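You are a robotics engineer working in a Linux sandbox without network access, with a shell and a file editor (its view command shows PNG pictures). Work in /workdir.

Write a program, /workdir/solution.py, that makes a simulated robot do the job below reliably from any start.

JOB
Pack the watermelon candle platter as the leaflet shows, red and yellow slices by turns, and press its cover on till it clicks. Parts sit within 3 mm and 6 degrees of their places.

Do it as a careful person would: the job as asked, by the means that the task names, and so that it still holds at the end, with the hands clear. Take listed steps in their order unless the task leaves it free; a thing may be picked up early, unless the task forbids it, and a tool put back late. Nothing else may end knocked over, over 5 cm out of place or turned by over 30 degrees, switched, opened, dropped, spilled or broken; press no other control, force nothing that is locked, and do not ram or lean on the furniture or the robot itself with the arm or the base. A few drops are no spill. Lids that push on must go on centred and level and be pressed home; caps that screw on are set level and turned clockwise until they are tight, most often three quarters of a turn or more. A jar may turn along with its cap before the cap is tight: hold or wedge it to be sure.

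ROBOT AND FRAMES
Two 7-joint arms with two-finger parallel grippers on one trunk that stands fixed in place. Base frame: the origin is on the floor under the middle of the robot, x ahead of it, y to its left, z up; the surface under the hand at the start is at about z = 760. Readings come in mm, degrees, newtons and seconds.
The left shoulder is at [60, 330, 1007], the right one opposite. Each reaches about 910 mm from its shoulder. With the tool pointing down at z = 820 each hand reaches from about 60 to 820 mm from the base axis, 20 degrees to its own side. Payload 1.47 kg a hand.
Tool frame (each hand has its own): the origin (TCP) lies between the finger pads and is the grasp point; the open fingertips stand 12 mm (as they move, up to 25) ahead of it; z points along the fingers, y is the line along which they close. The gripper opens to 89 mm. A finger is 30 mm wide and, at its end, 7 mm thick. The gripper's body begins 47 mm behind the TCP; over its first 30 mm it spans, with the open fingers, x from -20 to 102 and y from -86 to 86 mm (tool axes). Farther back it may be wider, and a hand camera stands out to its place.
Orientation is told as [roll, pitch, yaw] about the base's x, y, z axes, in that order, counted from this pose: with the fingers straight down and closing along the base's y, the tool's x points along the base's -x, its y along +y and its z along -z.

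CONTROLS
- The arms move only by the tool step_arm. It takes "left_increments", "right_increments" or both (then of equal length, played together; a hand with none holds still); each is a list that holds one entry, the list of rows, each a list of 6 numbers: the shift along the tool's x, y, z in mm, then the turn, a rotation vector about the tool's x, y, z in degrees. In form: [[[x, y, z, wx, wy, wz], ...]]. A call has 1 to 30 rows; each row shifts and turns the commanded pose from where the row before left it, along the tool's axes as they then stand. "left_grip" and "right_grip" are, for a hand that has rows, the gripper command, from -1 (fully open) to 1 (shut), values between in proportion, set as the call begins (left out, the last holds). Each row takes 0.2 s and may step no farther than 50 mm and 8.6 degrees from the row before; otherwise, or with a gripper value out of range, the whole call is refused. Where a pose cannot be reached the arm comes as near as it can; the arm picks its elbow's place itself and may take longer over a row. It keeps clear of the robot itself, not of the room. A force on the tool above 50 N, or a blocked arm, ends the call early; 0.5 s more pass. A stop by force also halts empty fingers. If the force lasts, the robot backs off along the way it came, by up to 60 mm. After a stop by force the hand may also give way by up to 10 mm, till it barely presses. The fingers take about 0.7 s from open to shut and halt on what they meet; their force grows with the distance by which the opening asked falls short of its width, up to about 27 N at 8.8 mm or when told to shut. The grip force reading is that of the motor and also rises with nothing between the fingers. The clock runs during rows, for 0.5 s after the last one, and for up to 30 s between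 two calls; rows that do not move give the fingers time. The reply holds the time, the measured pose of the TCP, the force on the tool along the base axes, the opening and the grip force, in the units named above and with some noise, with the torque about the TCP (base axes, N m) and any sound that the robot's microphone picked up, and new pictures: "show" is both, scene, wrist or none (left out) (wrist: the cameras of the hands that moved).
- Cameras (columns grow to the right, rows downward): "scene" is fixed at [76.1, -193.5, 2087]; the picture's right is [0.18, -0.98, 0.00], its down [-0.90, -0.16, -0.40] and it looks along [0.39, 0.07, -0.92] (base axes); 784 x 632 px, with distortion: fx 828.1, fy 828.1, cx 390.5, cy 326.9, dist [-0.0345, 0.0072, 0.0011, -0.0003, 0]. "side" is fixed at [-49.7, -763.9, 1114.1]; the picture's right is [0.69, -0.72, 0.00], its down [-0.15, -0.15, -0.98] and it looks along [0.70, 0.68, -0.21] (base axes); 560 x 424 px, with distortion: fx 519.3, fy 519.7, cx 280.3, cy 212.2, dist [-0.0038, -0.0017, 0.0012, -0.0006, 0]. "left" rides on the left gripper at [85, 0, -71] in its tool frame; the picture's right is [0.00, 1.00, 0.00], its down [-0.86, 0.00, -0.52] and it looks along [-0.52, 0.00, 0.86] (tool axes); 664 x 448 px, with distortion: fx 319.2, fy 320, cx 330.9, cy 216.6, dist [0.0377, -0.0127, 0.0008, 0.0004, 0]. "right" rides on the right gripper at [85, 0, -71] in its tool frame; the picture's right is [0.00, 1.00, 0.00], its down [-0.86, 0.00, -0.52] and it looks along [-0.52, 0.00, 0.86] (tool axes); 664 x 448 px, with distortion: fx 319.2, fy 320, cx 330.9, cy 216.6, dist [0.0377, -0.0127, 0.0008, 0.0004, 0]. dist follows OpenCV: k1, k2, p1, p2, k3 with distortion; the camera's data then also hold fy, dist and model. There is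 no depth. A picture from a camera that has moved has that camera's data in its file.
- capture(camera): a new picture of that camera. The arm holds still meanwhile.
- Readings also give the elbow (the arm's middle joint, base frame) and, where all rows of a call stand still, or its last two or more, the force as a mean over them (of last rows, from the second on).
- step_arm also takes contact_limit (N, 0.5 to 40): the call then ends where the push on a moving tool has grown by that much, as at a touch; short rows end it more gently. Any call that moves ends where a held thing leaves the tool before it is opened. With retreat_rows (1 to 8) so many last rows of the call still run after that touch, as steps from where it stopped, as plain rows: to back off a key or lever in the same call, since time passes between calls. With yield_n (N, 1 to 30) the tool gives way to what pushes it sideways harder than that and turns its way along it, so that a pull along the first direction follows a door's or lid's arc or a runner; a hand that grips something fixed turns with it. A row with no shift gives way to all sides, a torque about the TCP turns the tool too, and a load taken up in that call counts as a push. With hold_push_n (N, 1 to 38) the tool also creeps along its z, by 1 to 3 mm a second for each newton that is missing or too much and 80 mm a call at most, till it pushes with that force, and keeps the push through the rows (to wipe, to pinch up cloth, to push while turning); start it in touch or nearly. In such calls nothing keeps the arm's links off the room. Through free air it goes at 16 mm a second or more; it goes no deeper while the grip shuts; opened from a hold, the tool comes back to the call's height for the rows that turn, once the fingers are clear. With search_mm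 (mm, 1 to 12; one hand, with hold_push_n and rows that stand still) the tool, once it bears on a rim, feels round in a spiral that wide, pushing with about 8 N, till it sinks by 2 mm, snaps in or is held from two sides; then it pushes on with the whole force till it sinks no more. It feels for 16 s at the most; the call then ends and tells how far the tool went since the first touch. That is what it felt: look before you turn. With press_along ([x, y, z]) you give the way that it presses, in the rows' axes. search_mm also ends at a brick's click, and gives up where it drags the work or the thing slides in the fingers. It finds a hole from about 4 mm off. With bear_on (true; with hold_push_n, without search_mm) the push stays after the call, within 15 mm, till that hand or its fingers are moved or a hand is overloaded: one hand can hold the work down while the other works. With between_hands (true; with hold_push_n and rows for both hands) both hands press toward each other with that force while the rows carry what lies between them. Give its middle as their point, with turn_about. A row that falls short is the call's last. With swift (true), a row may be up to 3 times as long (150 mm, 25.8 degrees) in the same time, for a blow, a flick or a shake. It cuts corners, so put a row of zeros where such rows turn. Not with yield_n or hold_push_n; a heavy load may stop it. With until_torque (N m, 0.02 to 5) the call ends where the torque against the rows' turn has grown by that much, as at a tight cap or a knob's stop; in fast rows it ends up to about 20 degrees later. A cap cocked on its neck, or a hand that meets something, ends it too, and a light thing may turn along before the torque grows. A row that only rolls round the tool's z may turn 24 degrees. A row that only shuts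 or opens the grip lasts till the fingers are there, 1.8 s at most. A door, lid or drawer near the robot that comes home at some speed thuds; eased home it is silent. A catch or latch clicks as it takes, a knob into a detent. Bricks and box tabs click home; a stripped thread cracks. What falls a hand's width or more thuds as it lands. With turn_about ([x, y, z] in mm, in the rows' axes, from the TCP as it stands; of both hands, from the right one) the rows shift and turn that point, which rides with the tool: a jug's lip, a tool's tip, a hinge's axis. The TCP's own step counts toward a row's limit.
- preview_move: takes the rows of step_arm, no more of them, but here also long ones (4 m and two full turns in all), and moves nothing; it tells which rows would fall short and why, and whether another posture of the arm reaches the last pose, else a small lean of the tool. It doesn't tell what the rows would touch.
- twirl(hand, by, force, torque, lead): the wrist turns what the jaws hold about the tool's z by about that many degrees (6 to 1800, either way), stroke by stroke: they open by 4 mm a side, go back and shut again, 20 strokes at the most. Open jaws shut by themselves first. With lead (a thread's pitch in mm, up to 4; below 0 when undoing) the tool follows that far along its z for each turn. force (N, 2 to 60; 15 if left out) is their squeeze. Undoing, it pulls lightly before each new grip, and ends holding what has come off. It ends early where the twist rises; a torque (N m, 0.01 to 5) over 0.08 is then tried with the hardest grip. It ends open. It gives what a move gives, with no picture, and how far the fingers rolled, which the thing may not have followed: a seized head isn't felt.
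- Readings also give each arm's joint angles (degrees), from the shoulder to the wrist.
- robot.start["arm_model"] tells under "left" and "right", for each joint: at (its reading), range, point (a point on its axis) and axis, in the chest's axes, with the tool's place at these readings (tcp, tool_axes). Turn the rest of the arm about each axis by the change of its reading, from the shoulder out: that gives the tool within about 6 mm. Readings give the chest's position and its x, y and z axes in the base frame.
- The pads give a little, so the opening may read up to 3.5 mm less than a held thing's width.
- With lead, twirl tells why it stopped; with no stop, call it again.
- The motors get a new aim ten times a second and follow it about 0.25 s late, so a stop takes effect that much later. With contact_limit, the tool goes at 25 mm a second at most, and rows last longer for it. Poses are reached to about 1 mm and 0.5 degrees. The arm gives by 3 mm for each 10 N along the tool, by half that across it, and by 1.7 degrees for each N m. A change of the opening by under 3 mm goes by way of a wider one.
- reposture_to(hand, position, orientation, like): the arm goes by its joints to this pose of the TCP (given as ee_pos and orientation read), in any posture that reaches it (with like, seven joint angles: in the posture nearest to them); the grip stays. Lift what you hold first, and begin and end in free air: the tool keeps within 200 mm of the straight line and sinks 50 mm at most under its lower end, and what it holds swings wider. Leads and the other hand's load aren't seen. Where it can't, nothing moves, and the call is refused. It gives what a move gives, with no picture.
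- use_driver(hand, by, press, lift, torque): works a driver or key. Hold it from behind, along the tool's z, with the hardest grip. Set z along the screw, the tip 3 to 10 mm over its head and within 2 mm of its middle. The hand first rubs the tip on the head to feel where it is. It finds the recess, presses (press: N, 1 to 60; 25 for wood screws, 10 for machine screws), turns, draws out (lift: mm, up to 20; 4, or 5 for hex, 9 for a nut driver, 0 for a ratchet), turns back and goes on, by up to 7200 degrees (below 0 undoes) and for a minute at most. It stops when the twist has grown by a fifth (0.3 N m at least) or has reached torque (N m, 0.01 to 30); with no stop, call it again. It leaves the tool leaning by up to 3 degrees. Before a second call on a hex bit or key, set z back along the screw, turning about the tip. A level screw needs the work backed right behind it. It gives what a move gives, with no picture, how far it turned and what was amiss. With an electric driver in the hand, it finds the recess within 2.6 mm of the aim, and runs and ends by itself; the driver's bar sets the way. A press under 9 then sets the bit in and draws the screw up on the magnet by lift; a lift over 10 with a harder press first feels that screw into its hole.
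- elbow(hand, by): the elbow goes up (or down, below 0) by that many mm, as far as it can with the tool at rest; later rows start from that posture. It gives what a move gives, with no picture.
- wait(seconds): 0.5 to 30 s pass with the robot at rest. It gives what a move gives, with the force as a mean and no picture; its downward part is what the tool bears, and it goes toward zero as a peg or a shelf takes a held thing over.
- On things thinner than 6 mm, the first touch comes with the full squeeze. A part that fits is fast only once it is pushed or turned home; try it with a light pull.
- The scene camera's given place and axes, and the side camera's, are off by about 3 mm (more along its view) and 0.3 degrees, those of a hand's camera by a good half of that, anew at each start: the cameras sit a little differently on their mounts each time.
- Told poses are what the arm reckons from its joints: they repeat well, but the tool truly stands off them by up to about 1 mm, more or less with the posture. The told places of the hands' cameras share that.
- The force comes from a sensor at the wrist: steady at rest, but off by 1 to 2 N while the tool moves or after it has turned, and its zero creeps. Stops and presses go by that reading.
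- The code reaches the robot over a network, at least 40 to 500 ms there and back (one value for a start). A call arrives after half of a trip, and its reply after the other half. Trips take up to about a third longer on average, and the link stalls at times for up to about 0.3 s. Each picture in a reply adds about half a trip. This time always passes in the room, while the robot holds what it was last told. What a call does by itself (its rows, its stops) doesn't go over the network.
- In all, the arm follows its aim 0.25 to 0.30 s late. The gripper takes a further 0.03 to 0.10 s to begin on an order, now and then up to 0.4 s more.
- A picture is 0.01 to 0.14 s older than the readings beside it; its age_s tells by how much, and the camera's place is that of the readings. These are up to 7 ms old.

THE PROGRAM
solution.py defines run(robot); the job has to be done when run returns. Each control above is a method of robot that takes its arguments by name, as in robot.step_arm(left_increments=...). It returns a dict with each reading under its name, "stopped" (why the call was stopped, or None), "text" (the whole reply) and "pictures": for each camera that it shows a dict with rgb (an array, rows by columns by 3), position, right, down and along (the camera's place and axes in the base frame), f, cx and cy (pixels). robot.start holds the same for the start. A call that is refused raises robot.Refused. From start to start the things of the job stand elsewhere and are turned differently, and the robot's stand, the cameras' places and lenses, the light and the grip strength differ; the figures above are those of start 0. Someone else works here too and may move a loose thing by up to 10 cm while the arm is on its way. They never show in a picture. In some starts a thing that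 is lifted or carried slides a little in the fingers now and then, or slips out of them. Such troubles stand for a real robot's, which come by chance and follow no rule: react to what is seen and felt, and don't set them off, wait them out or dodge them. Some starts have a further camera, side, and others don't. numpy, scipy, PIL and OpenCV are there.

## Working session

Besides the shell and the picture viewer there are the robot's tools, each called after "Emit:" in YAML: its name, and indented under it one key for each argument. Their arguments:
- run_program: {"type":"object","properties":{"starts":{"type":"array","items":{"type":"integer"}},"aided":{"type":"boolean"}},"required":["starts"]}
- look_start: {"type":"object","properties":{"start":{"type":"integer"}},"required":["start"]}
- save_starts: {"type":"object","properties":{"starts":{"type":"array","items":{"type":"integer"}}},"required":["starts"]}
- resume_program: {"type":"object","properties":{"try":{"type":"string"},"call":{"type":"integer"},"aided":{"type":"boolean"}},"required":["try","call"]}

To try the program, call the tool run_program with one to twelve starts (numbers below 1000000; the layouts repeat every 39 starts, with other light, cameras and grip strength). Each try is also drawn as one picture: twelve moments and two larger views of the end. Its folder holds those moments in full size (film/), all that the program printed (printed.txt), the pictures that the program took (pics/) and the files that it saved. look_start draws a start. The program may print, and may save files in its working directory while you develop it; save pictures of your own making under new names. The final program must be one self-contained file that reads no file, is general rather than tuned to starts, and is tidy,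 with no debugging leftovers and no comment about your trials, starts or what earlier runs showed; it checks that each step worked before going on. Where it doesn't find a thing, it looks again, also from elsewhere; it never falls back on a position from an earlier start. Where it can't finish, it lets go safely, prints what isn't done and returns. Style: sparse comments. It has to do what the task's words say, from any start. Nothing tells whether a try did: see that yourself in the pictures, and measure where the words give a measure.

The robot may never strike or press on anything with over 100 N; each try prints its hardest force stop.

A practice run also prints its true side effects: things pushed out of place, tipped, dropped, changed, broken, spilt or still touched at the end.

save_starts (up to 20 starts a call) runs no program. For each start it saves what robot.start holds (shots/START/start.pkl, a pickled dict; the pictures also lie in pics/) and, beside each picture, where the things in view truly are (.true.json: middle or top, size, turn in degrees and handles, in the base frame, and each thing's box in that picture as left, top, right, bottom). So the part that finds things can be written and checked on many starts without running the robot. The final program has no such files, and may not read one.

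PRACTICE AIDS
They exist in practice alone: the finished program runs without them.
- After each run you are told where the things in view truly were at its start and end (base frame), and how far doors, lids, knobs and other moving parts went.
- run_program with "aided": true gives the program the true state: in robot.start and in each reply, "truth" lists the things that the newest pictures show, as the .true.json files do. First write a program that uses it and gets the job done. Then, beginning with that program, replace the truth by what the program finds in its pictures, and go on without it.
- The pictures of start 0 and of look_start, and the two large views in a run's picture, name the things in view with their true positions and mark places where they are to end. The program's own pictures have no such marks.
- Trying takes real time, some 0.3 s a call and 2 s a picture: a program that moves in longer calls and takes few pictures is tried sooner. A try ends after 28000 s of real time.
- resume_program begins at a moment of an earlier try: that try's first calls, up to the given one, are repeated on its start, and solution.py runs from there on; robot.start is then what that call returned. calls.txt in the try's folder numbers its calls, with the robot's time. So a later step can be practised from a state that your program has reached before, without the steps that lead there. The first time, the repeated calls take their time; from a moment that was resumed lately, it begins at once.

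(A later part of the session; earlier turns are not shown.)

```bash
cd /workdir && sed -n 1,430p src/p1.py
```

```text
"""Packs the watermelon candle platter: red slices, yellow slices, white candle, cover.

Lengths are in mm and angles in degrees; poses are 4 x 4 matrices in the base frame.
"""
import itertools
from collections import namedtuple
from contextlib import suppress
from functools import lru_cache, partial

import cv2
import numpy as np
from scipy.spatial.transform import Rotation

X, Y, Z = np.eye(3)
DOWN = np.diag([-1.0, 1.0, -1.0])
TABLE = 760.0
BOARD = 9.0
WORK_AREA = (200.0, 900.0, -600.0, 650.0)
PLATTER_FLOOR = 14.0
BAY_RADIUS = 46.0
FULL_OPENING = 89.0
CLOSE = 300.0
CAMERA_PLACE = np.array([85.0, 0.0, -71.0])
CAMERA_AXES = Rotation.from_matrix([[0, -0.8557, -0.5174], [1, 0, 0], [0, -0.5174, 0.8557]]).as_matrix()
RED, YELLOW, GREEN, LIGHT, BRASS, ANY = range(6)
COLOUR_AXES = np.array([[1, -1, 0], [0.5, 0.5, -1], [-1, 1, 0], [0.5, 0.5, 0], [0, 0.5, -1], [0, 0, 0]])


# Geometry

def unit(v):
    return v / np.maximum(np.linalg.norm(v, axis=-1, keepdims=True), 1e-9)


def wrap(angle, period=360.0):
    return (angle + period / 2) % period - period / 2


def turn(vector):
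    return cv2.Rodrigues(np.radians(np.asarray(vector, float)))[0]


def turn_vector(axes):
    return Rotation.from_matrix(axes).as_rotvec(degrees=True)


def angle_between(a, b):
    return float(np.degrees(np.arccos(np.clip(unit(a) @ unit(b), -1, 1))))


def swing(a, b):
    """The least rotation that takes direction a to direction b."""
    return turn(unit(np.cross(a, b)) * angle_between(a, b))


def frame(place=(0, 0, 0), axes=np.eye(3)):
    pose = np.eye(4)
    pose[:3, :3], pose[:3, 3] = axes, place
    return pose


def inverse(pose):
    return frame(-pose[:3, 3] @ pose[:3, :3], pose[:3, :3].T)


def shifted(pose, shift):
    return frame(pose[:3, 3] + shift, pose[:3, :3])


def turned(pose, axes, about=None):
    about = pose[:3, 3] if about is None else about
    return frame(about + axes @ (pose[:3, 3] - about), axes @ pose[:3, :3])


def apply(pose, points):
    return points @ pose[:3, :3].T + pose[:3, 3]


def tilt(pose):
    return angle_between(pose[:3, 2], Z)


def apart(a, b):
    return float(np.linalg.norm(a[:2, 3] - b[:2, 3]))


def differ(a, b, shift, angle):
    step = inverse(a) @ b
    return np.linalg.norm(step[:3, 3]) > shift or np.linalg.norm(turn_vector(step[:3, :3])) > angle


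def heading(direction):
    return float(np.degrees(np.arctan2(direction[1], direction[0])))


def grid(*axes):
    return np.array(list(itertools.product(*axes)), float)


def radial(angles):
    angles = np.radians(angles)
    return np.stack([np.cos(angles), np.sin(angles), np.zeros_like(angles)], -1)


class Prism:
    """A convex upright prism over an anticlockwise polygon."""

    def __init__(self, polygon, low, high):
        sides = unit(np.cross(np.roll(polygon, -1, 0) - polygon, Z))
        self.normals = np.vstack([sides, Z, -Z])
        self.offsets = np.r_[(sides * polygon).sum(1), high, -low]
        self.corners = np.vstack([polygon + low * Z, polygon + high * Z])

    def distance(self, points):
        return (points @ self.normals.T - self.offsets).max(-1)

    def hides(self, eye, points, margin=1.0):
        room = self.offsets + margin - self.normals @ eye
        speed = (points - eye) @ self.normals.T
        at = room / np.where(abs(speed) < 1e-9, 1e-9, speed)
        return np.where(speed < 0, at, 0).max(1) < np.minimum(np.where(speed < 0, 1, at).min(1), 1)


def drum(radius, low, high):
    return Prism(radius * radial(np.arange(0, 360, 15.0)), low, high)


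def block(x, y, z):
    (x0, x1), (y0, y1) = sorted(x), sorted(y)
    return Prism(np.array([[x0, y0, 0], [x1, y0, 0], [x1, y1, 0], [x0, y1, 0]], float), *z)


def tip_length(opening):
    """How far the fingertips stand ahead of the TCP."""
    return float(np.interp(opening, [2, 26, 36, 44, 56, 70, 89], [24.9, 25.2, 24.6, 23.8, 22.0, 18.8, 12.3]))


def finger_solids(opening):
    half, tip = opening / 2, tip_length(opening)
    solids = []
    for side in (-1, 1):
        solids.append(block((-15, 15), (side * half, side * (half + 9)), (tip - 42, tip)))
        solids.append(block((-15, 19), (side * (half + 2), side * (half + 22)), (tip - 75, tip - 33)))
    return solids


@lru_cache
def hand_points(opening):
    """Points over the fingers and their ribs, the gripper's body, its camera, its back and its flange."""
    half, tip = opening / 2, tip_length(opening)
    thickness = half + np.array([0, 2.6, 7.5])
    flange = 48 * radial(np.arange(0, 181, 30.0))
    side = np.vstack([grid((-15, 15), thickness, tip - np.arange(0, 33, 2)),
                      grid(range(-13, 14, 2), thickness, [tip]),
                      grid(np.linspace(-7.5, 7.5, 5), [half + 14.5], tip - np.arange(8, 33, 4)),
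                      grid((-15, 19), [half + 22], (tip - 33, tip - 55)),
                      grid((-20, 20), (20, 55, 86), [-47]),
                      [[70, 20, -70], [100, 20, -54], [128, 20, -80]],
                      grid([-58], (0, 18), (-82, -102, -122)),
                      *(flange - back * Z for back in range(100, 251, 25))])
    return np.vstack([side, side * [1, -1, 1]])


def grips(top, width, shapes, yaws):
    """Tool poses in a part's frame, closing along its x. A shape is the tool's lean about that line,
    and how far below the part's top and how far off its middle the lower corner of the fingers is."""
    poses = []
    for (lean, depth, aside), yaw in itertools.product(shapes, yaws):
        level = turn(yaw * Z) @ DOWN
        axes = level @ turn(lean * Y)
        poses.append(frame(aside * level[:, 0] + (top - depth) * Z - axes @ [-15, 0, tip_length(width)], axes))
    return poses


def flat_grips(wick, width):
    """Tool poses that close along a part's z, from one side of it, with the fingertips just short of the wick."""
    return [frame(wick + (tip_length(width) + 5) * out, np.transpose([np.cross(out, Z), Z, -out]))
            for out in radial(np.arange(0, 181, 15.0))]


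def every_way(holds):
    """The holds also with the hand's camera on the other side, and also on the upturned part."""
    holds = holds + [hold @ frame(axes=turn(180 * Z)) for hold in holds]
    return holds + [frame(axes=turn(180 * X)) @ hold for hold in holds]


# Outlines: one row per edge point, holding place, tangent, direction to the coloured side, colour

NO_EDGES = np.zeros((0, 10))


def edge(points, tangents, inward, colour):
    columns = [np.broadcast_to(part, points.shape) for part in (points, tangents, inward)]
    return np.hstack(columns + [np.full((len(points), 1), float(colour))])


def moved_outline(pose, outline):
    axes = pose[:3, :3].T
    return np.hstack([apply(pose, outline[:, :3]), outline[:, 3:6] @ axes, outline[:, 6:9] @ axes, outline[:, 9:]])


def circle_edge(radius, height, count, colour=ANY, inward=-1):
    out = radial(np.arange(count) * 360.0 / count)
    return edge(radius * out + height * Z, np.cross(Z, out), inward * out, colour)


def drum_outline(eye, radius, low, high, bevel=0.0, creases=True):
    rows = []
    for height, cap_seen in ((high, eye[2] > high), (low, eye[2] < low)):
        ring = circle_edge(radius - bevel, height, 36)
        rows.append(ring if cap_seen and creases else ring[(ring[:, :2] @ eye[:2] > radius ** 2) != cap_seen])
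    distance = np.hypot(*eye[:2])
    if distance > 1.5 * radius:
        spread = np.degrees(np.arccos(radius / distance))
        for out in radial(heading(eye) + np.array([-spread, spread])):
            rows.append(edge(radius * out + np.arange(low + 3, high - 1, 4.0)[:, None] * Z, Z, -out, ANY))
    return np.vstack(rows)


class Part:
    """A thing of known shape, with the pose at which it was last seen."""
    solids = ()
    twists = [frame(axes=turn(yaw * Z)) for yaw in range(0, 360, 30)]
    rests, rest_costs, rocks = [np.eye(3)], [0], [0]
    spread = [8, 8, 0.01]
    least_score, mark_weight = 0.6, 0.2

    def __init__(self):
        self.pose = None
        self.score = 0.0

    def at(self, pose, score=0.0):
        twin = object.__new__(type(self))
        twin.__dict__.update(self.__dict__, pose=pose, score=score)
        return twin

    def update(self, seen, view):
        """Takes over a new sighting, unless it is a distant one that only confirms what is known."""
        self.score = seen.score
        if self.pose is None or view.is_close(seen.pose) or differ(self.pose, seen.pose, 14, 14):
            self.pose = seen.pose

    def flipped(self):
        return self.at(self.pose @ frame(axes=turn(180 * X)), self.score)

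    def bodies(self):
        """The solids that block the view."""
        return [(inverse(self.pose), self.solids[0])]

    def corners(self):
        return apply(self.pose, np.vstack([solid.corners for solid in self.solids]))

    def distance(self, points):
        local = apply(inverse(self.pose), points)
        return np.min([solid.distance(local) for solid in self.solids], 0)

    def width(self, hold):
        return float(np.ptp(self.solids[0].corners @ hold[:3, 1]).round(1))

    def landings(self, hold):
        """Ways to put the part on a flat surface from a hold: cost, pose when let go, and pose at rest."""
        def standing(axes):
            return frame(-min((solid.corners @ axes[2]).min() for solid in self.solids) * Z, axes)

        found, hand = [], hand_points(self.width(hold) + 8)
        for (rest, cost), rock in itertools.product(zip(self.rests, self.rest_costs), self.rocks):
            pose = standing(rest @ turn(rock * hold[:3, 1]))
            if tilt(pose @ hold) > 110 and apply(pose @ hold, hand)[:, 2].min() > -1:
                found.append((cost + (rock / 15) ** 2, pose, standing(rest)))
        return found

    def key_outline(self, eye):
        return self.outline(eye)

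    def marks(self, eye):
        """Fine edges that tell a close fit from a near miss."""
        return NO_EDGES

    def right_way_up(self, view, others):
        return self

    def levelled(self, view, others):
        """The part fitted as standing flat, if the picture allows that."""
        up = Z if tilt(self.pose) < 90 else -Z
        if angle_between(self.pose[:3, 2], up) > 6:
            return self
        flat = turned(self.pose, swing(self.pose[:3, 2], up))
        spread = [20, 20, view.depth_spread(flat), 0.05, 0.05, self.spread[-1]]
        return best_of([refine(view, self, flat, spread, 2.5, others, share=0.5)], self.score - 0.1) or self

    def track(self, view, others):
        """The part as the picture shows it near its last pose, or None."""
        depth = view.depth_spread(self.pose)

        def fit(pose, reach):
            spread = [20, 20, depth, *self.spread]
            return refine(view, self, pose, spread, reach, others, turn_axes=pose[:3, :3], share=0.5)

        fits = [fit(self.pose, 3)]
        if fits[0].score < 0.85:
            poses = [shifted(self.pose, k * depth * Z) for k in (-0.4, 0, 0.4)]
            fits += [fit(pose, 4) for pose in search(view, self, poses, 16, 2, others)]
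        best = best_of(fits, self.least_score)
        return best and best.levelled(view, others).right_way_up(view, others)


class Slice(Part):
    """Origin in the middle, x from the flat inner face to the rind, z towards the wick."""
    INNER, FLESH, PITH, RIND, INSET, HALF = 24.0, 58.85, 63.0, 67.85, 2.27, 16.0
    SEEDS = np.array([[3.8, 16.1, 16], [3.8, -16.1, 16], [-5.1, 11, 16], [-5.1, -11, 16],
                      [-12.7, 0, 16], [7.3, 0, 16]])
    twists = [np.eye(4)]
    rests = [np.eye(3)] + [swing(radial(angle), -Z) for angle in (120.0, -120.0, 0.0, 180.0)]
    rest_costs = [0, 9, 9, 17, 20]
    rocks = [0, -15, 15, -32, 32]
    spread = [15, 15, 30]
    count, radius, hover = 3, 35.0, 50.0
    holds = grips(HALF, RIND - INNER, [(0, 18, -15), (15, 19, -14), (30, 20, -11), (30, 12.5, -7.2),
                                       (42, 20, -4), (42, 14, -1.5)], (90, -90))
    spare_holds = every_way(holds + flat_grips(-2 * X, 2 * HALF) + grips(
        HALF, RIND - INNER, [(0, 10, -15), (55, 25, -6), (60, 28, -13), (75, 32, -5.8)], (90, -90)))

    def __init__(self, colour):
        super().__init__()
        self.colour = colour
        self.name = "red slice" if colour == RED else "yellow slice"
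        apex = -BAY_RADIUS * X
        corner = self.INNER * np.tan(np.pi / 6) - self.INSET / np.cos(np.pi / 6)

        def span(radius):
            return 30 - np.degrees(np.arcsin(self.INSET / radius))

        rows, faces = [], []

        def add(points, tangent, inward, paint, face, other=None):
            rows.append(edge(points + apex, tangent, inward, paint))
            pair = (face, np.zeros(3) if other is None else other)
            faces.append(np.stack([np.broadcast_to(f, points.shape) for f in pair], 1))

        out = radial(np.linspace(-25, 25, 14))
        for up in (Z, -Z):
            level = self.HALF * up
            add(self.RIND * out + level, np.cross(Z, out), -out - up, GREEN, up, out)
            add(self.PITH * out + level, np.cross(Z, out), out, GREEN, up)
            add(self.FLESH * out + level, np.cross(Z, out), -out, colour, up)
            add(self.INNER * X + np.linspace(-9, 9, 7)[:, None] * Y + level, Y, X - up, colour, up, -X)
        heights = np.linspace(-12, 12, 5)[:, None] * Z
        for side in (1, -1):
            along, face = radial(30.0 * side), radial(120.0 * side)
            for up in (Z, -Z):
                line = np.linspace(29, 56, 10)[:, None] * along - self.INSET * face
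                add(line + self.HALF * up, along, -face - up, colour, up, face)
            add(self.INNER * X + side * corner * Y + heights, Z, X - face, colour, face, -X)
            add(self.RIND * radial(side * span(self.RIND)) + heights, Z, -along - face, GREEN, face, along)
            add(self.PITH * radial(side * span(self.PITH)) + heights, Z, along, GREEN, face)
            add(self.FLESH * radial(side * span(self.FLESH)) + heights, Z, -along, colour, face)
        self.edges, self.faces = np.vstack(rows), np.vstack(faces)
        out = unit((self.SEEDS - apex) * [1, 1, 0])
        across = np.cross(Z, out)
        rows = [edge(self.SEEDS + 2.45 * out, across, out, LIGHT)]
        for side, (along, half) in itertools.product((1, -1), ((1.0, 1.35), (-0.5, 1.2))):
            rows.append(edge(self.SEEDS + along * out + side * half * across, out, side * across, LIGHT))
        self.seed_edges = np.vstack(rows)
        arc = self.RIND * radial(np.linspace(-1, 1, 7) * span(self.RIND))
        polygon = np.vstack([arc, [self.INNER, corner, 0], [self.INNER, -corner, 0]])
        self.solids = [Prism(polygon + apex, -self.HALF, self.HALF)]

    def edges_between(self, eye, faces_seen):
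        facing = np.einsum("nfk,nk->nf", self.faces, unit(eye - self.edges[:, :3]))
        # From close by, the two edges of a face seen almost edge-on are easily taken for each other.
        edge_on = ((abs(facing - 0.05) < 0.07) & (facing != 0)).any(1) & (np.linalg.norm(eye) < CLOSE)
        return self.edges[((facing > 0).sum(1) == faces_seen) & ~edge_on]

    def key_outline(self, eye):
        return self.edges_between(eye, 1)

    def marks(self, eye):
        return self.seed_edges if eye[2] - self.HALF > 0.4 * np.linalg.norm(eye) else NO_EDGES

    def outline(self, eye):
        creases = self.edges_between(eye, 2)
        creases[:, -1] = ANY
        return np.vstack([self.key_outline(eye), creases, self.marks(eye) if np.linalg.norm(eye) < CLOSE else NO_EDGES])

    def seat(self, slot):
        # Red slices sit a little far out, which leaves room for a finger between their tips.
        radius = BAY_RADIUS + (0.6 if self.colour == RED else 0.3)
        return frame(radius * radial(60.0 * slot) + (PLATTER_FLOOR + self.HALF) * Z, turn(60 * slot * Z))

    def right_way_up(self, view, others):
        near, far = facing_first(view, self)
        seeds = apply(near.pose, self.SEEDS)
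        seeds = seeds[view.shows(seeds, others)]
        if len(seeds) < 3 or not view.faces(seeds[0], near.pose[:3, 2], 70, 1.0):
            return self
        around, within = (lookup(view.rgb, view.project(seeds + (offsets @ near.pose[:3, :3].T)[:, None]))[..., 0]
                          for offsets in (4 * radial(np.arange(0, 360, 30.0)), grid(range(-2, 3), range(-2, 3), [0])))
        shade = np.median(within.min(0) / (np.median(around, 0) + 1))
        return near if shade < 0.85 else far if shade > 0.92 else self

    def fit(self, view, spot, others):
        spread = [50, 50, 8, 15, 15, 50]
        found = []
        for rest, floor in itertools.product(self.rests, view.floors(spot, others, [TABLE + 5])):
            place = view.towards(spot, floor + 8 - (self.solids[0].corners @ rest[2]).min()) - 8 * Z
            poses = [frame(place, turn(yaw * Z) @ rest) for yaw in range(0, 360, 15)]
            poses = search(view, self, poses, 21, 3.5, others)[:3]
            found += [refine(view, self, pose, spread, 6, others) for pose in poses[:2]]
            if not best_of(found, 0.85):
                leans = [turn(18 * axis) for axis in radial(np.arange(0, 360, 45.0))]
                poses = search(view, self, [turned(p, lean) for p in poses for lean in leans], 9, 3, others)
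                found += [refine(view, self, pose, spread, 5, others) for pose in poses[:3]]
            if best_of(found, 0.75):
                break
        return best_of(found, self.least_score)

    def find(self, view, others):
        found = []
        for spot in view.spots(view.paints[..., self.colour], TABLE + 32, 18, 0.2, 7):
            known = list(others) + found
            if view.shows(spot[None], known)[0]:
                piece = self.fit(view, spot, known)
                if piece and all(part.distance(piece.pose[:3, 3]) > 2 for part in known):
                    found.append(piece.right_way_up(view, known))
        return found


class Candle(Part):
    """Origin in the middle, z towards the wick."""
    name = "white candle"
```

```bash
cd /workdir && sed -n 431,850p src/p1.py; cat src/dev.py; cat sm lg
```

```text
    HALF = 27.0
    count, radius, hover = 1, 18.0, 50.0
    solids = [drum(radius, -HALF, HALF)]
    rests, rest_costs = [np.eye(3), turn(90 * X), turn(-90 * X)], [0, 9, 9]
    holds = grips(HALF, 2 * radius, [(0, 18, -15), (25, 19, -11), (40, 19, -4)], [90])
    spare_holds = every_way(holds + grips(HALF, 2 * radius, [(45, 28, -6), (53, 32, -5), (90, 42, 8)], [90]))

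    def seat(self, slot):
        return frame((PLATTER_FLOOR + self.HALF) * Z)

    def outline(self, eye):
        return drum_outline(eye, self.radius, 0.5 - self.HALF, self.HALF, 0.5)

    def key_outline(self, eye):
        return drum_outline(eye, self.radius, 0.5 - self.HALF, self.HALF, 0.5, creases=False)

    def right_way_up(self, view, others):
        near, far = facing_first(view, self)
        top, axis = apply(near.pose, self.HALF * Z), near.pose[:3, 2]
        if not view.faces(top, axis, 74, 1.5) or not view.shows(top + grid(*[(-5, 5)] * 3), others).all():
            return self
        across = unit(np.cross(axis, view.eye - top))
        axes = np.array([across, np.cross(axis, across), axis])

        def ridge(points):
            left, middle, right = (lookup(view.light, view.project(top + (points + k * X) @ axes)) for k in (-2, 0, 2))
            return abs(middle - (left + right) / 2)

        grain = np.median(ridge(grid((-8, -7, -6, 6, 7, 8), range(-3, 4), [0])))
        wick = ridge(grid(np.linspace(-2, 2, 9), (-1, 0, 1), range(6))).max() - 4 * grain
        return near if wick > 0.07 else far if wick < 0.05 else self

    def find(self, view, others):
        usual = float(np.median(view.light))
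        pale = ramp(np.hypot(view.rg, view.gb - 0.04), 0.14, 0.07) * ramp(view.light - usual, -0.3, 0.5)
        found = []
        for spot in view.spots(pale, TABLE + 40, 20, 0.12, 6):
            floors = view.floors(spot, others)
            standing = [frame(view.towards(spot, floor + self.HALF + 9) - 9 * Z) for floor in floors]
            lying = [frame(view.towards(spot, floor + self.radius), turn(yaw * Z) @ turn(90 * Y))
                     for yaw in range(0, 180, 15) for floor in floors]
            for pose in search(view, self, standing, 24, 2, others):
                found.append(refine(view, self, pose, [50, 50, 5, 2, 2, 0.01], 3, others))
            for pose in search(view, self, lying, 24, 3, others)[:2]:
                found.append(refine(view, self, pose, [50, 50, 5, 30, 4, 0.01], 4, others, turn_axes=pose[:3, :3]))

        def is_wax(part):
            rg, gb, light = tint(view, part)
            return np.hypot(rg, gb - 0.05) < 0.1 and light > usual - 0.1

        return [part for part in found if part.score > 0.78 and is_wax(part)]


class Cover(Part):
    """Origin on top of the knob."""
    name = "cover"
    KNOB, ROOF, FOOT = 13.85, -20.2, -88.7
    count, radius, hover = 1, 80.0, 72.0
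    solids = [drum(KNOB, ROOF, 0), drum(radius, FOOT, ROOF)]
    spread = [3, 3, 0.01]
    least_score, mark_weight = 0.5, 0.4
    holds = grips(0, 2 * KNOB, [(0, 18, -15), (25, 18, -10), (40, 18, -3)], [90])
    spare_holds = holds

    def seat(self, slot):
        return frame((PLATTER_FLOOR + 0.5 - self.FOOT) * Z)

    def key_outline(self, eye):
        return drum_outline(eye, self.KNOB, -11.3, 0, creases=False)

    def marks(self, eye):
        band = circle_edge(78.6, -78.7, 60, LIGHT, 1)
        return np.vstack([circle_edge(78.2, self.ROOF, 60), circle_edge(79.1, -86.8, 60, LIGHT),
                          band[band[:, :2] @ eye[:2] < 64 ** 2]])

    def outline(self, eye):
        return np.vstack([self.key_outline(eye), self.marks(eye), circle_edge(73.9, -21.5, 40, LIGHT)])

    def levelled(self, view, others):
        """Only the knob is easy to see, so the lean is found by trying the hem all round it."""
        def leaning(lean):
            return frame(apply(self.pose, -6 * Z), turn(lean)) @ frame(6 * Z)

        def fit(pose, play):
            return refine(view, self, pose, [20, 20, view.depth_spread(pose), play, play, 0.01], 2, others, share=0.5)

        level = fit(leaning(0 * Z), 0.05)
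        if not view.is_close(self.pose):
            return level
        poses = [self.pose, level.pose]
        if level.score < 0.8:
            poses += search(view, self, map(leaning, grid(range(-33, 34, 3), range(-33, 34, 3), [0])), 2, 2, others)[:3]
        return best_of([fit(pose, 4) for pose in poses], level.score + 0.04) or level

    def find(self, view, others):
        tan = np.clip(view.gb, -0.1, 0.3) * (1 - view.paints[..., :LIGHT].max(-1))
        found = []
        for spot in view.spots(tan, TABLE + BOARD - self.FOOT, 14, 0.05, 6):
            poses = [frame(view.towards(spot, floor - self.FOOT)) for floor in view.floors(spot, others)]
            for pose in search(view, self, poses, 15, 1.5)[:2]:
                seen = refine(view, self, pose, [50, 50, max(view.depth_spread(pose), 3), 1.5, 1.5, 0.01], 2)
                found.append(seen.levelled(view, others) if view.is_close(pose) and seen.score > 0.4 else seen)

        def is_wood(part):
            rg, gb, _ = tint(view, part)
            return 0.08 < rg < 0.45 and 0.15 < gb < 0.6 and gb > rg - 0.04

        return [part for part in found if part.score > (0.62 if view.is_close(part.pose) else 0.77) and is_wood(part)]


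class Platter(Part):
    """Origin under the middle, x through a bay. Packed parts are kept with poses in this frame."""
    name = "platter"
    RIM = 24.0
    solids = [drum(76.5, 0, RIM), drum(85.5, 0, PLATTER_FLOOR)]
    least_score = 0.5

    def __init__(self):
        super().__init__()
        self.packed = {}

    def contents(self):
        return [part.at(self.pose @ part.pose) for part in self.packed.values()]

    def outline(self, eye):
        rows = [circle_edge(20.25, 22.1, 42, LIGHT, 1), circle_edge(22.5, 22.1, 42, LIGHT),
                circle_edge(70.7, 24.9, 40), circle_edge(73.9, 24.9, 40), circle_edge(84.8, 13.2, 40)]
        profile = np.array([[1.25, 15], [1.25, 19], [0, 24.1], [-1.25, 19], [-1.25, 15]])
        for along in radial(np.arange(30, 360, 60.0)):
            across = np.cross(Z, along)
            bearing = (profile[:, 0] - eye @ across) / (eye[2] - profile[:, 1])
            for (aside, height), inward in ((profile[bearing.argmin()], across), (profile[bearing.argmax()], -across)):
                line = np.linspace(30, 62, 10)[:, None] * along + aside * across + height * Z
                rows.append(edge(line, along, inward, BRASS))
        owners = [None] * len(rows) + list(self.packed.values())
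        for part in self.packed.values():
            edges = moved_outline(part.pose, part.key_outline(apply(inverse(part.pose), eye)))
            rows.append(edges[edges[:, 2] > self.RIM])
        for part in self.packed.values():
            (back, solid), = part.bodies()
            rows = [r if owner is part else r[~solid.hides(apply(back, eye), apply(back, r[:, :3]))]
                    for r, owner in zip(rows, owners)]
        return np.vstack(rows)

    def fit(self, view, pose, others):
        level = frame([*pose[:2, 3], TABLE], turn(heading(pose[:3, 0]) * Z))
        return refine(view, self, pose, [20, 20, 0.5, 0.1, 0.1, 10], 2, others, level, share=0.4)

    def scan(self, view, poses, reach, others):
        found = []
        for pose in search(view, self, poses, reach, 3, others)[:2]:
            poses = search(view, self, [turned(pose, turn(yaw * Z)) for yaw in (-3, -1.5, 0, 1.5, 3)], 3, 1, others)
            found += [self.fit(view, pose, others) for pose in poses[:1]]
        return found

    def track(self, view, others):
        fits = [self.fit(view, self.pose, others)]
        if fits[0].score < 0.7:
            fits += self.scan(view, [self.pose], 15, others)
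        return best_of(fits, self.least_score)

    def find(self, view, others):
        dark = np.maximum(ramp(float(np.median(view.light)) - view.light, 0, 0.5) * ramp(view.rg, 0.03, 0.15),
                          view.paints[..., :LIGHT].max(-1))
        yaws = range(0, 360, 6) if self.packed else range(-30, 30, 4)
        found = []
        for spot in view.spots(dark, TABLE + 20, 84, 0.15, 3):
            if not best_of(found, 0.7):
                found += self.scan(view, [frame([*spot[:2], TABLE], turn(yaw * Z)) for yaw in yaws], 21, others)
        best = best_of(found, self.least_score + 0.03)
        if best and self.pose is not None:
            # Of the six turns that look alike, the one nearest to the last is the likeliest.
            yaw = 60 * round((heading(self.pose[:3, 0]) - heading(best.pose[:3, 0])) / 60)
            best = best_of([self.fit(view, turned(best.pose, turn(yaw * Z)), others)], best.score - 0.08) or best
        return best


# Seeing

def ramp(value, low, high):
    return np.clip((value - low) / (high - low), 0, 1)


def lookup(image, pixels):
    flat = np.clip(pixels.reshape(-1, 2), -9, 9999).astype(np.float32)
    padded = np.zeros((len(flat) // 256 + 1, 256, 2), np.float32)
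    padded.reshape(-1, 2)[:len(flat)] = flat
    values = cv2.remap(image, padded, None, cv2.INTER_LINEAR, borderMode=cv2.BORDER_REPLICATE)
    return values.reshape(padded.size // 2, -1)[:len(flat)].reshape(pixels.shape[:-1] + image.shape[2:])


class View:
    """A picture, its camera's pose, and the solids known to stand in its way."""

    def __init__(self, picture, pose, blockers=()):
        self.eye, self.axes = pose[:3, 3], pose[:3, :3]
        self.focal = np.array([picture["f"], picture.get("fy", picture["f"])])
        self.centre = np.array([picture["cx"], picture["cy"]])
        self.dist = picture.get("dist", np.zeros(5))
        self.blockers = list(blockers)
        rgb = cv2.GaussianBlur(np.asarray(picture["rgb"], np.float32), (0, 0), 0.6)
        self.size = np.array(rgb.shape[1::-1])
        self.rgb = rgb
        r, g, b = cv2.split(np.log(rgb + 10))
        self.rg, self.gb, self.light = r - g, g - b, g
        self.paints = np.dstack([ramp(self.rg - self.gb, 0.25, 0.75),
                                 ramp(self.gb - self.rg, 0.12, 0.65) * ramp(self.rg, -0.15, -0.03),
                                 ramp(self.gb - self.rg, 0.15, 0.7) * ramp(-self.rg, 0.03, 0.15),
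                                 g, self.gb - self.rg / 2 - b / 2])

    def project(self, points):
        local = (points - self.eye) @ self.axes
        depth = np.maximum(local[..., 2], 1.0)
        x, y = local[..., 0] / depth, local[..., 1] / depth
        k1, k2, p1, p2, k3 = self.dist
        rr = np.minimum(x * x + y * y, 3.0)
        gain = 1 + rr * (k1 + rr * (k2 + rr * k3))
        return np.stack([x * gain + 2 * p1 * x * y + p2 * (rr + 2 * x * x),
                         y * gain + p1 * (rr + 2 * y * y) + 2 * p2 * x * y], -1) * self.focal + self.centre

    def scale(self, point):
        return self.focal[0] / max((point - self.eye) @ self.axes[:, 2], 30.0)

    def is_close(self, pose):
        return np.linalg.norm(pose[:3, 3] - self.eye) < CLOSE

    def depth_spread(self, pose):
        """How far a fit may change a height: only a close view can tell it."""
        return 20.0 if self.is_close(pose) else 0.5

    def faces(self, point, normal, angle, scale):
        return angle_between(normal, self.eye - point) < angle and self.scale(point) > scale

    def framed(self, points):
        pixels = self.project(points)
        return ((pixels > 3) & (pixels < self.size - 4)).all(-1) & ((points - self.eye) @ self.axes[:, 2] > 20)

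    def shows(self, points, others=()):
        free = self.framed(points)
        for back, solid in self.blockers + [body for part in others for body in part.bodies()]:
            free &= ~solid.hides(apply(back, self.eye), apply(back, points))
        return free

    def sees(self, part, others, share):
        points = apply(part.pose, part.key_outline(apply(inverse(part.pose), self.eye))[:, :3])
        clear = self.is_close(part.pose) or self.faces(part.pose[:3, 3], Z, 60, 0)
        return clear and self.shows(points, others).mean() > share

    def edges(self, outline, pose, others=()):
        """The visible edge points of an outline, their outward normals in the picture and their colours."""
        rows = moved_outline(pose, outline(apply(inverse(pose), self.eye)))
        rows = rows[self.shows(rows[:, :3], others)]
        points = rows[:, :3]
        at, ahead, inside = self.project(np.stack([points, points + 0.1 * rows[:, 3:6], points + 0.1 * rows[:, 6:9]]))
        normals = unit((ahead - at)[:, ::-1] * [1, -1])
        normals[((inside - at) * normals).sum(1) > 0] *= -1
        return points, normals, rows[:, 9].astype(int)

    def contrast(self, pixels, step, colours):
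        """How much each edge point (last axis but one) looks like its edge, 0 to 1, and the raw colour step."""
        both = np.stack([pixels - step, pixels + step])
        inner, outer = lookup(self.rgb, both)
        change = inner - outer
        jump = np.where(colours == ANY, np.linalg.norm(change, axis=-1), (change * COLOUR_AXES[colours]).sum(-1))
        jump = np.maximum(jump, 0)
        inner, outer = lookup(self.paints, both)
        fall = np.maximum((inner - outer)[..., np.arange(len(colours)), np.minimum(colours, BRASS)], 0)
        fall = np.where(colours >= LIGHT, fall / (fall + 0.2), fall)
        return np.where(colours == ANY, jump / (jump + 25), fall), jump

    def match(self, pixels, normals, colours, window):
        """The offset along each normal to the likeliest edge, and how sure that edge is."""
        offsets = np.linspace(-window, window, 2 * int(np.clip(3 * window, 6, 16)) + 1)
        tangents = normals[:, ::-1] * [1, -1]
        probes = pixels + offsets[:, None, None] * normals + np.array([-1.2, 0, 1.2])[:, None, None, None] * tangents
        likeness, jump = (v.mean(0) for v in self.contrast(probes, max(0.9, window / 8) * normals, colours))
        likeness = np.maximum(likeness, 0.3 * ramp(jump, 0, 17) * (colours < LIGHT))
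        response = jump * ramp(likeness, 0, 0.15) if window < 3.5 else likeness
        best = (response * (1 - 0.3 * (offsets[:, None] / window) ** 2)).argmax(0)
        inner = np.clip(best, 1, len(offsets) - 2)
        column = np.arange(len(best))
        a, b, c = (response[inner + k, column] for k in (-1, 0, 1))
        fine = np.clip(0.5 * (a - c) / np.minimum(a - 2 * b + c, -1e-6), -1, 1)
        sure = ramp(likeness[inner, column], 0.08, 0.35) * (best == inner)
        return offsets[inner] + fine * (offsets[1] - offsets[0]), sure

    def confirms(self, outline, pose, others):
        """How well the picture bears out each visible point of an outline, 0 to 1."""
        points, normals, colours = self.edges(outline, pose, others)
        if not len(points):
            return np.zeros(0)
        slack = np.clip(0.5 * self.scale(pose[:3, 3]), 0.8, 1.15)
        offsets, sure = self.match(self.project(points), normals, colours, 3 * slack)
        return sure * ramp(abs(offsets), 2 * slack, slack)

    def towards(self, spot, height):
        """The point at this height on the line of sight through a spot."""
        return self.eye + (spot - self.eye) * (self.eye[2] - height) / (self.eye[2] - spot[2])

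    def floors(self, spot, others, usual=(TABLE, TABLE + BOARD)):
        """Heights on which a thing seen towards this spot may rest."""
        gap = min((apart(part.pose, frame(spot)) for part in others if isinstance(part, Platter)), default=np.inf)
        if self.is_close(frame(spot)) and gap < 130:
            return [*usual, TABLE + 18, TABLE + 32, TABLE + 46]
        return [TABLE + 18] if gap < 75 else usual

    def from_above(self, image, height, cell=3.0):
        x0, x1, y0, y1 = WORK_AREA
        x, y = np.meshgrid(np.arange(x0, x1, cell), np.arange(y0, y1, cell), indexing="ij")
        places = np.stack([x, y, np.full_like(x, height)], -1)
        return places, lookup(image, self.project(places)), self.framed(places)

    def spots(self, image, height, radius, least, count):
        """Places where a disc of this radius stands out from its surroundings, the clearest first."""
        places, plan, framed = self.from_above(image.astype(np.float32), height)
        outer = radius + max(9.0, radius / 4)
        steps = np.arange(-(outer // 3), outer // 3 + 1) * 3.0
        distance = np.hypot(*np.meshgrid(steps, steps))
        disc, ring = distance <= radius, (distance > radius) & (distance <= outer)
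        kernel = disc / disc.sum() - ring / ring.sum()
        response = cv2.filter2D(plan, -1, kernel) * framed
        found = []
        while len(found) < count and response.max() > least:
            found.append(places[np.unravel_index(response.argmax(), response.shape)])
            response[np.linalg.norm(places - found[-1], axis=-1) < max(30.0, radius / 2)] = 0
        return found


def search(view, part, poses, reach, step, others=(), plane=(X, Y)):
    """Slides each pose over a plane to where the part's outline fits best; gives them best first."""
    steps = np.arange(-round(reach / step), round(reach / step) + 1) * step
    shifts = grid(steps, steps) @ np.array(plane)
    ranked = []

    def outline(eye):
        return np.vstack([part.key_outline(eye), part.marks(eye) if np.linalg.norm(eye) < CLOSE else NO_EDGES])

    for pose in poses:
        points, normals, colours = view.edges(outline, pose, others)
        if len(points) >= 12:
            gap = max(1.0, 0.7 * step * view.scale(pose[:3, 3]))
            fits = view.contrast(view.project(points + shifts[:, None]), gap * normals, colours)[0].sum(1)
            ranked.append((fits.max() / (len(points) + 10), shifted(pose, shifts[fits.argmax()])))
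    return [pose for _, pose in sorted(ranked, key=lambda entry: -entry[0])]


def refine(view, part, pose, spread, reach, others=(), prior=None, axes=np.eye(3), turn_axes=np.eye(3), share=0.7):
    """Fits the outline to the picture and scores the fit.

    spread: the likely shift along the axes and turn about the turn_axes, counted from the prior.
    share: how much of the outline has to be in sight for a full score.
    """
    prior = pose if prior is None else prior
    stiffness = 1 / np.square(spread)
    first = max(reach * view.scale(pose[:3, 3]), 2.0)
    for window in np.r_[first, np.geomspace(first, 2.0, 2 + int(2 * np.log2(first / 2))), 1.6, 1.6]:
        points, normals, colours = view.edges(part.outline, pose, others)
        if len(points) < 12:
            return part.at(pose)
        pixels = view.project(points)
        offsets, sure = view.match(pixels, normals, colours, window)
        slopes = 10 * ((view.project(points + 0.1 * np.eye(3)[:, None]) - pixels) * normals).sum(-1).T
        jacobian = np.hstack([slopes @ axes, np.radians(np.cross(points - pose[:3, 3], slopes)) @ turn_axes])
        drift = np.r_[(pose - prior)[:3, 3] @ axes, turn_vector(pose[:3, :3] @ prior[:3, :3].T) @ turn_axes]
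        step = np.zeros(6)
        for tolerance in window * np.array([1.0, 0.5, 0.3, 0.25]):
            weights = sure / (1 + ((offsets - jacobian @ step) / tolerance) ** 2) ** 2 / (0.4 * window) ** 2
            weighted = jacobian.T * weights
            step = np.linalg.solve(weighted @ jacobian + np.diag(stiffness), weighted @ offsets - stiffness * drift)
        pose = turned(shifted(pose, axes @ step[:3]), turn(turn_axes @ step[3:]))
    found = view.confirms(part.key_outline, pose, others)
    score = found.sum() / max(len(found), 16, share * len(part.key_outline(apply(inverse(pose), view.eye))))
    marks = view.confirms(part.marks, pose, others) if view.is_close(pose) else []
    return part.at(pose, float(score * (1 - part.mark_weight * (1 - marks.mean()) if len(marks) else 1)))


def best_of(parts, least):
    best = max(parts, key=lambda part: part.score, default=None)
    return best if best is not None and best.score >= least else None


def facing_first(view, part):
    """A part and its upturned twin, the one whose top faces the camera first."""
    twins = part, part.flipped()
    return twins if part.pose[:3, 2] @ (view.eye - part.pose[:3, 3]) > 0 else twins[::-1]


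def tint(view, part):
    """The median log colour ratios over a part's outline, drawn in towards its middle."""
    pixels = view.project(view.edges(part.key_outline, part.pose)[0])
    pixels = np.vstack([pixels.mean(0) + k * (pixels - pixels.mean(0)) for k in (0.3, 0.6)])
    return [float(np.median(lookup(image, pixels))) for image in (view.rg, view.gb, view.light)]


def camera_offset(picture, opening):
    """Where a hand's camera really sits against its drawing, judged by the open fingers, and the fit's score."""
    half = opening / 2
    lines = [((14, 2.5, 11.78), (14, 5.5, 11.78), -Z, 8), ((-10, 0, 10.62), (10, 0, 10.62), Y, 12),
             ((-14.45, 0, -18), (-14.45, 0, 6), Y, 14), ((15, 7.71, 8), (15, 7.71, -1), -Y, 8),
             ((15, 8.58, -8), (15, 8.58, -22), -Y, 10)]
    rows = []
    for mirror in (np.array([1, 1, 1]), np.array([1, -1, 1])):
        for a, b, inward, count in lines:
            points = (np.linspace(a, b, count) + half * Y) * mirror
            rows.append(edge(points, unit(points[1] - points[0]), -inward * mirror, LIGHT))
    fingers = Part()
    fingers.outline = lambda eye: np.vstack(rows)
    view = View(picture, frame(CAMERA_PLACE, CAMERA_AXES))
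    poses = [frame(depth * CAMERA_AXES[:, 2]) for depth in np.arange(-9, 9.1, 1.5)]
    pose = search(view, fingers, poses, 6, 0.5, plane=CAMERA_AXES.T[:2])[0]
    fit = refine(view, fingers, pose, [9, 9, 9, 0.001, 0.001, 0.001], 1.0)
    return -fit.pose[:3, 3], fit.score
# ---- dev harness
import sys, time, pickle, traceback
np.set_printoptions(precision=1, suppress=True, linewidth=200)
_log = None
def L(*a):
    print(*a, file=_log)
def _ps(p):
    return '%s %s y%.1f t%.1f s%.2f' % (p.name[:3], p.pose[:3, 3], heading(p.pose[:3, 0]), tilt(p.pose), p.score)
def _d(a, b):
    e = inverse(a) @ b
    return np.r_[e[:3, 3], turn_vector(e[:3, :3])]
class _Robot:
    def __init__(s, r):
        s.r, s.start, s.Refused, s.n, s.pic, s.t = r, r.start, r.Refused, 0, None, 0
        if r.start['time'] > 1:
            s.start = dict(r.start, arm_model={'left': {'at': [51.79, -9.93, -22.93, 118.79, -4.06, 70.42, -149.53], 'range': [[-175.0, 175.0], [-116.0, 118.0], [-175.0, 175.0], [-3.0, 181.0], [-175.0, 175.0], [-95.0, 178.0], [-175.0, 175.0]], 'point': [[60.0, 330.0, 0.0], [60.0, 330.0, 0.0], [28.7, 369.7, 288.6], [74.3, 344.9, 296.9], [377.3, 172.5, 255.0], [377.3, 172.5, 255.0], [442.7, 133.9, 158.0]], 'axis': [[0.0, 0.0, -1.0], [0.7858, 0.6185, 0.0], [0.1067, -0.1356, -0.985], [0.4864, 0.8712, -0.0672], [-0.8114, 0.4789, 0.3351], [0.5081, 0.8613, -0.0005], [0.0002, 0.0004, 1.0]], 'slides': [False, False, False, False, False, False, False], 'tcp': [442.7, 133.8, 8.2], 'tool_axes': [[-1.0, 0.0012, 0.0002], [0.0012, 1.0, -0.0004], [-0.0002, -0.0004, -1.0]]}, 'right': {'at': [81.59, -27.42, -49.15, 122.36, -20.91, 77.26, -139.34], 'range': [[-175.0, 175.0], [-116.0, 118.0], [-175.0, 175.0], [-3.0, 181.0], [-175.0, 175.0], [-95.0, 178.0], [-175.0, 175.0]], 'point': [[60.0, -330.0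, 0.0], [60.0, -330.0, 0.0], [40.3, -463.5, 260.1], [84.0, -439.1, 275.9], [367.6, -232.0, 270.9], [367.6, -232.0, 270.9], [425.2, -182.5, 173.9]], 'axis': [[0.0, 0.0, 1.0], [-0.9893, 0.1462, 0.0], [-0.0673, -0.4555, 0.8877], [-0.5489, 0.7599, 0.3483], [0.7399, 0.6355, -0.2206], [-0.6516, 0.7586, 0.0002], [-0.0003, 0.0, -1.0]], 'slides': [False, False, False, False, False, False, False], 'tcp': [425.2, -182.5, 24.1], 'tool_axes': [[-1.0, 0.0001, 0.0003], [0.0001, 1.0, 0.0], [-0.0003, 0.0, -1.0]]}})
            s.start['pictures'] = {c: r.capture(camera=c)['pictures'][c] for c in ('left', 'right')}
    def __getattr__(s, name):
        def call(**k):
            s.n += 1
            if HOOK: HOOK(s, name, k)
            try: o = getattr(s.r, name)(**k)
            except s.Refused as e:
                L('  #%d %s REFUSED %s' % (s.n, name, e)); raise
            h = 'left' if 'left_increments' in k or k.get('hand') == 'left' else 'right'
            x = [l[:150] for l in o['text'].split('\n') if not l.startswith(('left_', 'right_', 'chest', 'time', 'every row', 'picture', 'left joints', 'right joints'))]
            s.t = o.get('time', s.t)
            if name == 'preview_move':
                if x: L('  #%d preview' % s.n, x)
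            elif h + '_ee_pos' in o:
                L('  #%d %s %s n%d' % (s.n, name[:4], h[0], len(k.get(h + '_increments', [[]])[0])), o[h + '_ee_pos'], o[h + '_orientation'], 'F', o[h + '_force'], 'w', o[h + '_width'], 'q', np.round(o[h + '_joint angles'][4:]), 't', o['time'], x or '')
            if o.get('pictures'): s.pic = o
            return o
        return call
HOOK = None
_looks = []
def _st(p): return (p.name, p.pose, p.score)
def _wrap(cls, name, before=None, after=None):
    f = getattr(cls, name)
    def g(self, *a, **k):
        if before: before(self, *a)
        o = f(self, *a, **k)
        if after: after(self, o, *a)
        return o
    setattr(cls, name, g)
def _save(j, view, arm=None):
    o = j.robot.pic; (cam, p), = o['pictures'].items()
    _looks.append(dict(n=j.robot.n, cam=cam, pic={k: v for k, v in p.items() if k != 'rgb'}, png=cv2.imencode('.png', p['rgb'])[1], pose=frame(view.eye, view.axes),
        tool=arm and arm.tool, opening=arm and arm.opening, load=arm and arm.load and _st(arm.load), loose=[_st(p) for p in j.loose], platter=j.platter.pose,
        packed={k: _st(p) for k, p in j.platter.packed.items()}, truth=o.get('truth')))
def _obs0(j, view):
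    j._t = time.process_time()
    if view is j.overview: _save(j, view)
def _obs1(j, o, view):
    L('LOOK %d (#%d) %.1fs' % (len(_looks) - 1, j.robot.n, time.process_time() - j._t), _ps(j.platter) if j.platter.pose is not None else None)
    L('   loose', ' | '.join(_ps(p) for p in j.loose))
    if j.platter.packed: L('   packed', ' | '.join('%s %s s%.2f' % (str(k)[:1], _d(p.seat(k), p.pose), p.score) for k, p in j.platter.packed.items()))
    T = j.robot.pic.get('truth')
    if T: L('   truth', ' | '.join('%s %s y%s t%s' % (t['name'][:8], t['centre'], t.get('yaw'), t.get('tilt')) for t in T if t['name'].endswith(('candle', 'cover', 'platter'))))
_wrap(Job, 'observe', _obs0, _obs1)
_wrap(Arm, 'look', after=lambda a, v: _save(_job, v, a))
def _cl0(j, a, v): a._old = a.load.pose
_wrap(Job, 'check_load', _cl0, lambda j, o, a, v: L('LOAD', a.load.name, 'shift', (a.load.pose - a._old)[:3, 3], 'turn', turn_vector(a.load.pose[:3, :3] @ a._old[:3, :3].T), 's%.2f' % a.load.score))
_wrap(Job, 'plan', after=lambda j, m: L('PLAN', _ps(m.part), m.arm.side, 'lean %d' % round(angle_between(m.hold[:3, 2], -Z)), 'open', m.pick.opening, 'slot', m.slot, 'cost %.1f' % m.cost))
for _n in ('insert', 'set_down', 'release', 'survey', 'free_hands'):
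    _wrap(Job, _n, before=lambda j, *a, n=_n: L(n.upper()))
_init = Setback.__init__
Setback.__init__ = lambda s, m: (L('SETBACK', m), _init(s, m))[1]
def run(robot):
    global _log, _job
    _log = open('log.txt', 'w', buffering=1)
    t0 = time.time()
    try:
        _job = Job(_Robot(robot))
        L('calib', [(a.camera[:3, 3] - CAMERA_PLACE, round(a.camera_score, 2)) for a in _job.arms])
        _job.run()
    except Exception:
        L(traceback.format_exc()); print(traceback.format_exc()[-600:])
    finally:
        pickle.dump(_looks, open('looks.pkl', 'wb'))
        L('END calls', _job.robot.n, 'looks', len(_looks), 'cpu %d real %d' % (time.process_time(), time.time() - t0))
#!/bin/bash
# sm RUN: compact story of each try
for d in /workdir/runs/$(printf %03d $1)_start${2:-*}; do echo "== $(basename $d) $(tail -1 $d/log.txt)"
python3 - $d/log.txt <<'PY'
import sys,re
o='';n=0;look=0
for l in open(sys.argv[1]):
    if l.startswith('  #'):
        n=int(l.split()[0][1:])
        if 'preview' in l:o+=' pv#%d'%n
        if 'REFUSED' in l:o+=' REF#%d'%n
        m=re.search(r'heard: ([\w ,]+)',l)
        if m:o+=' <%s>'%m[1]
        if 'force on the tool' in l:o+=' t'
    if l.startswith('LOOK'):look=int(l.split()[1])
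    m=re.match(r'PLAN (\w).* t([\d.]+) s[\d.]+ (\w)\w+ lean (\d+).*slot (\w)',l)
    if m:o+=' %s%s%s>%s'%(m[1],m[3].upper(),m[4],m[5])+('(t%d)'%float(m[2]) if float(m[2])>8 else '')
    m=re.match(r'LOAD .* shift \[(.*)\] turn \[(.*)\] s(.*)',l)
    if m:
        a,b=([float(x) for x in g.split()] for g in m.groups()[:2])
        if max(map(abs,a))>2 or max(map(abs,b))>2.5 or float(m[3])<.7:o+=' {L%d %s %s %s}'%(look+1,a,b,m[3])
    if l.startswith('SETBACK'):o+=' [#%d L%d %s]'%(n,look,l[8:60].strip())
    if l.startswith('SURVEY'):o+=' S'
print(o[:900])
PY
done
#!/bin/bash
# lg RUN_START FROM TO [width] [exclude]: log lines between call numbers
r=${1%_*}; s=${1#*_}
f=/workdir/runs/$(printf %03d $r)_start$s/log.txt
awk -v a=$2 -v b=$3 '/^  #/{n=substr($1,2)+0} n>=a&&n<=b' $f | grep -vE "${5:-^   (loose|truth)}" | cut -c1-${4:-200}
```

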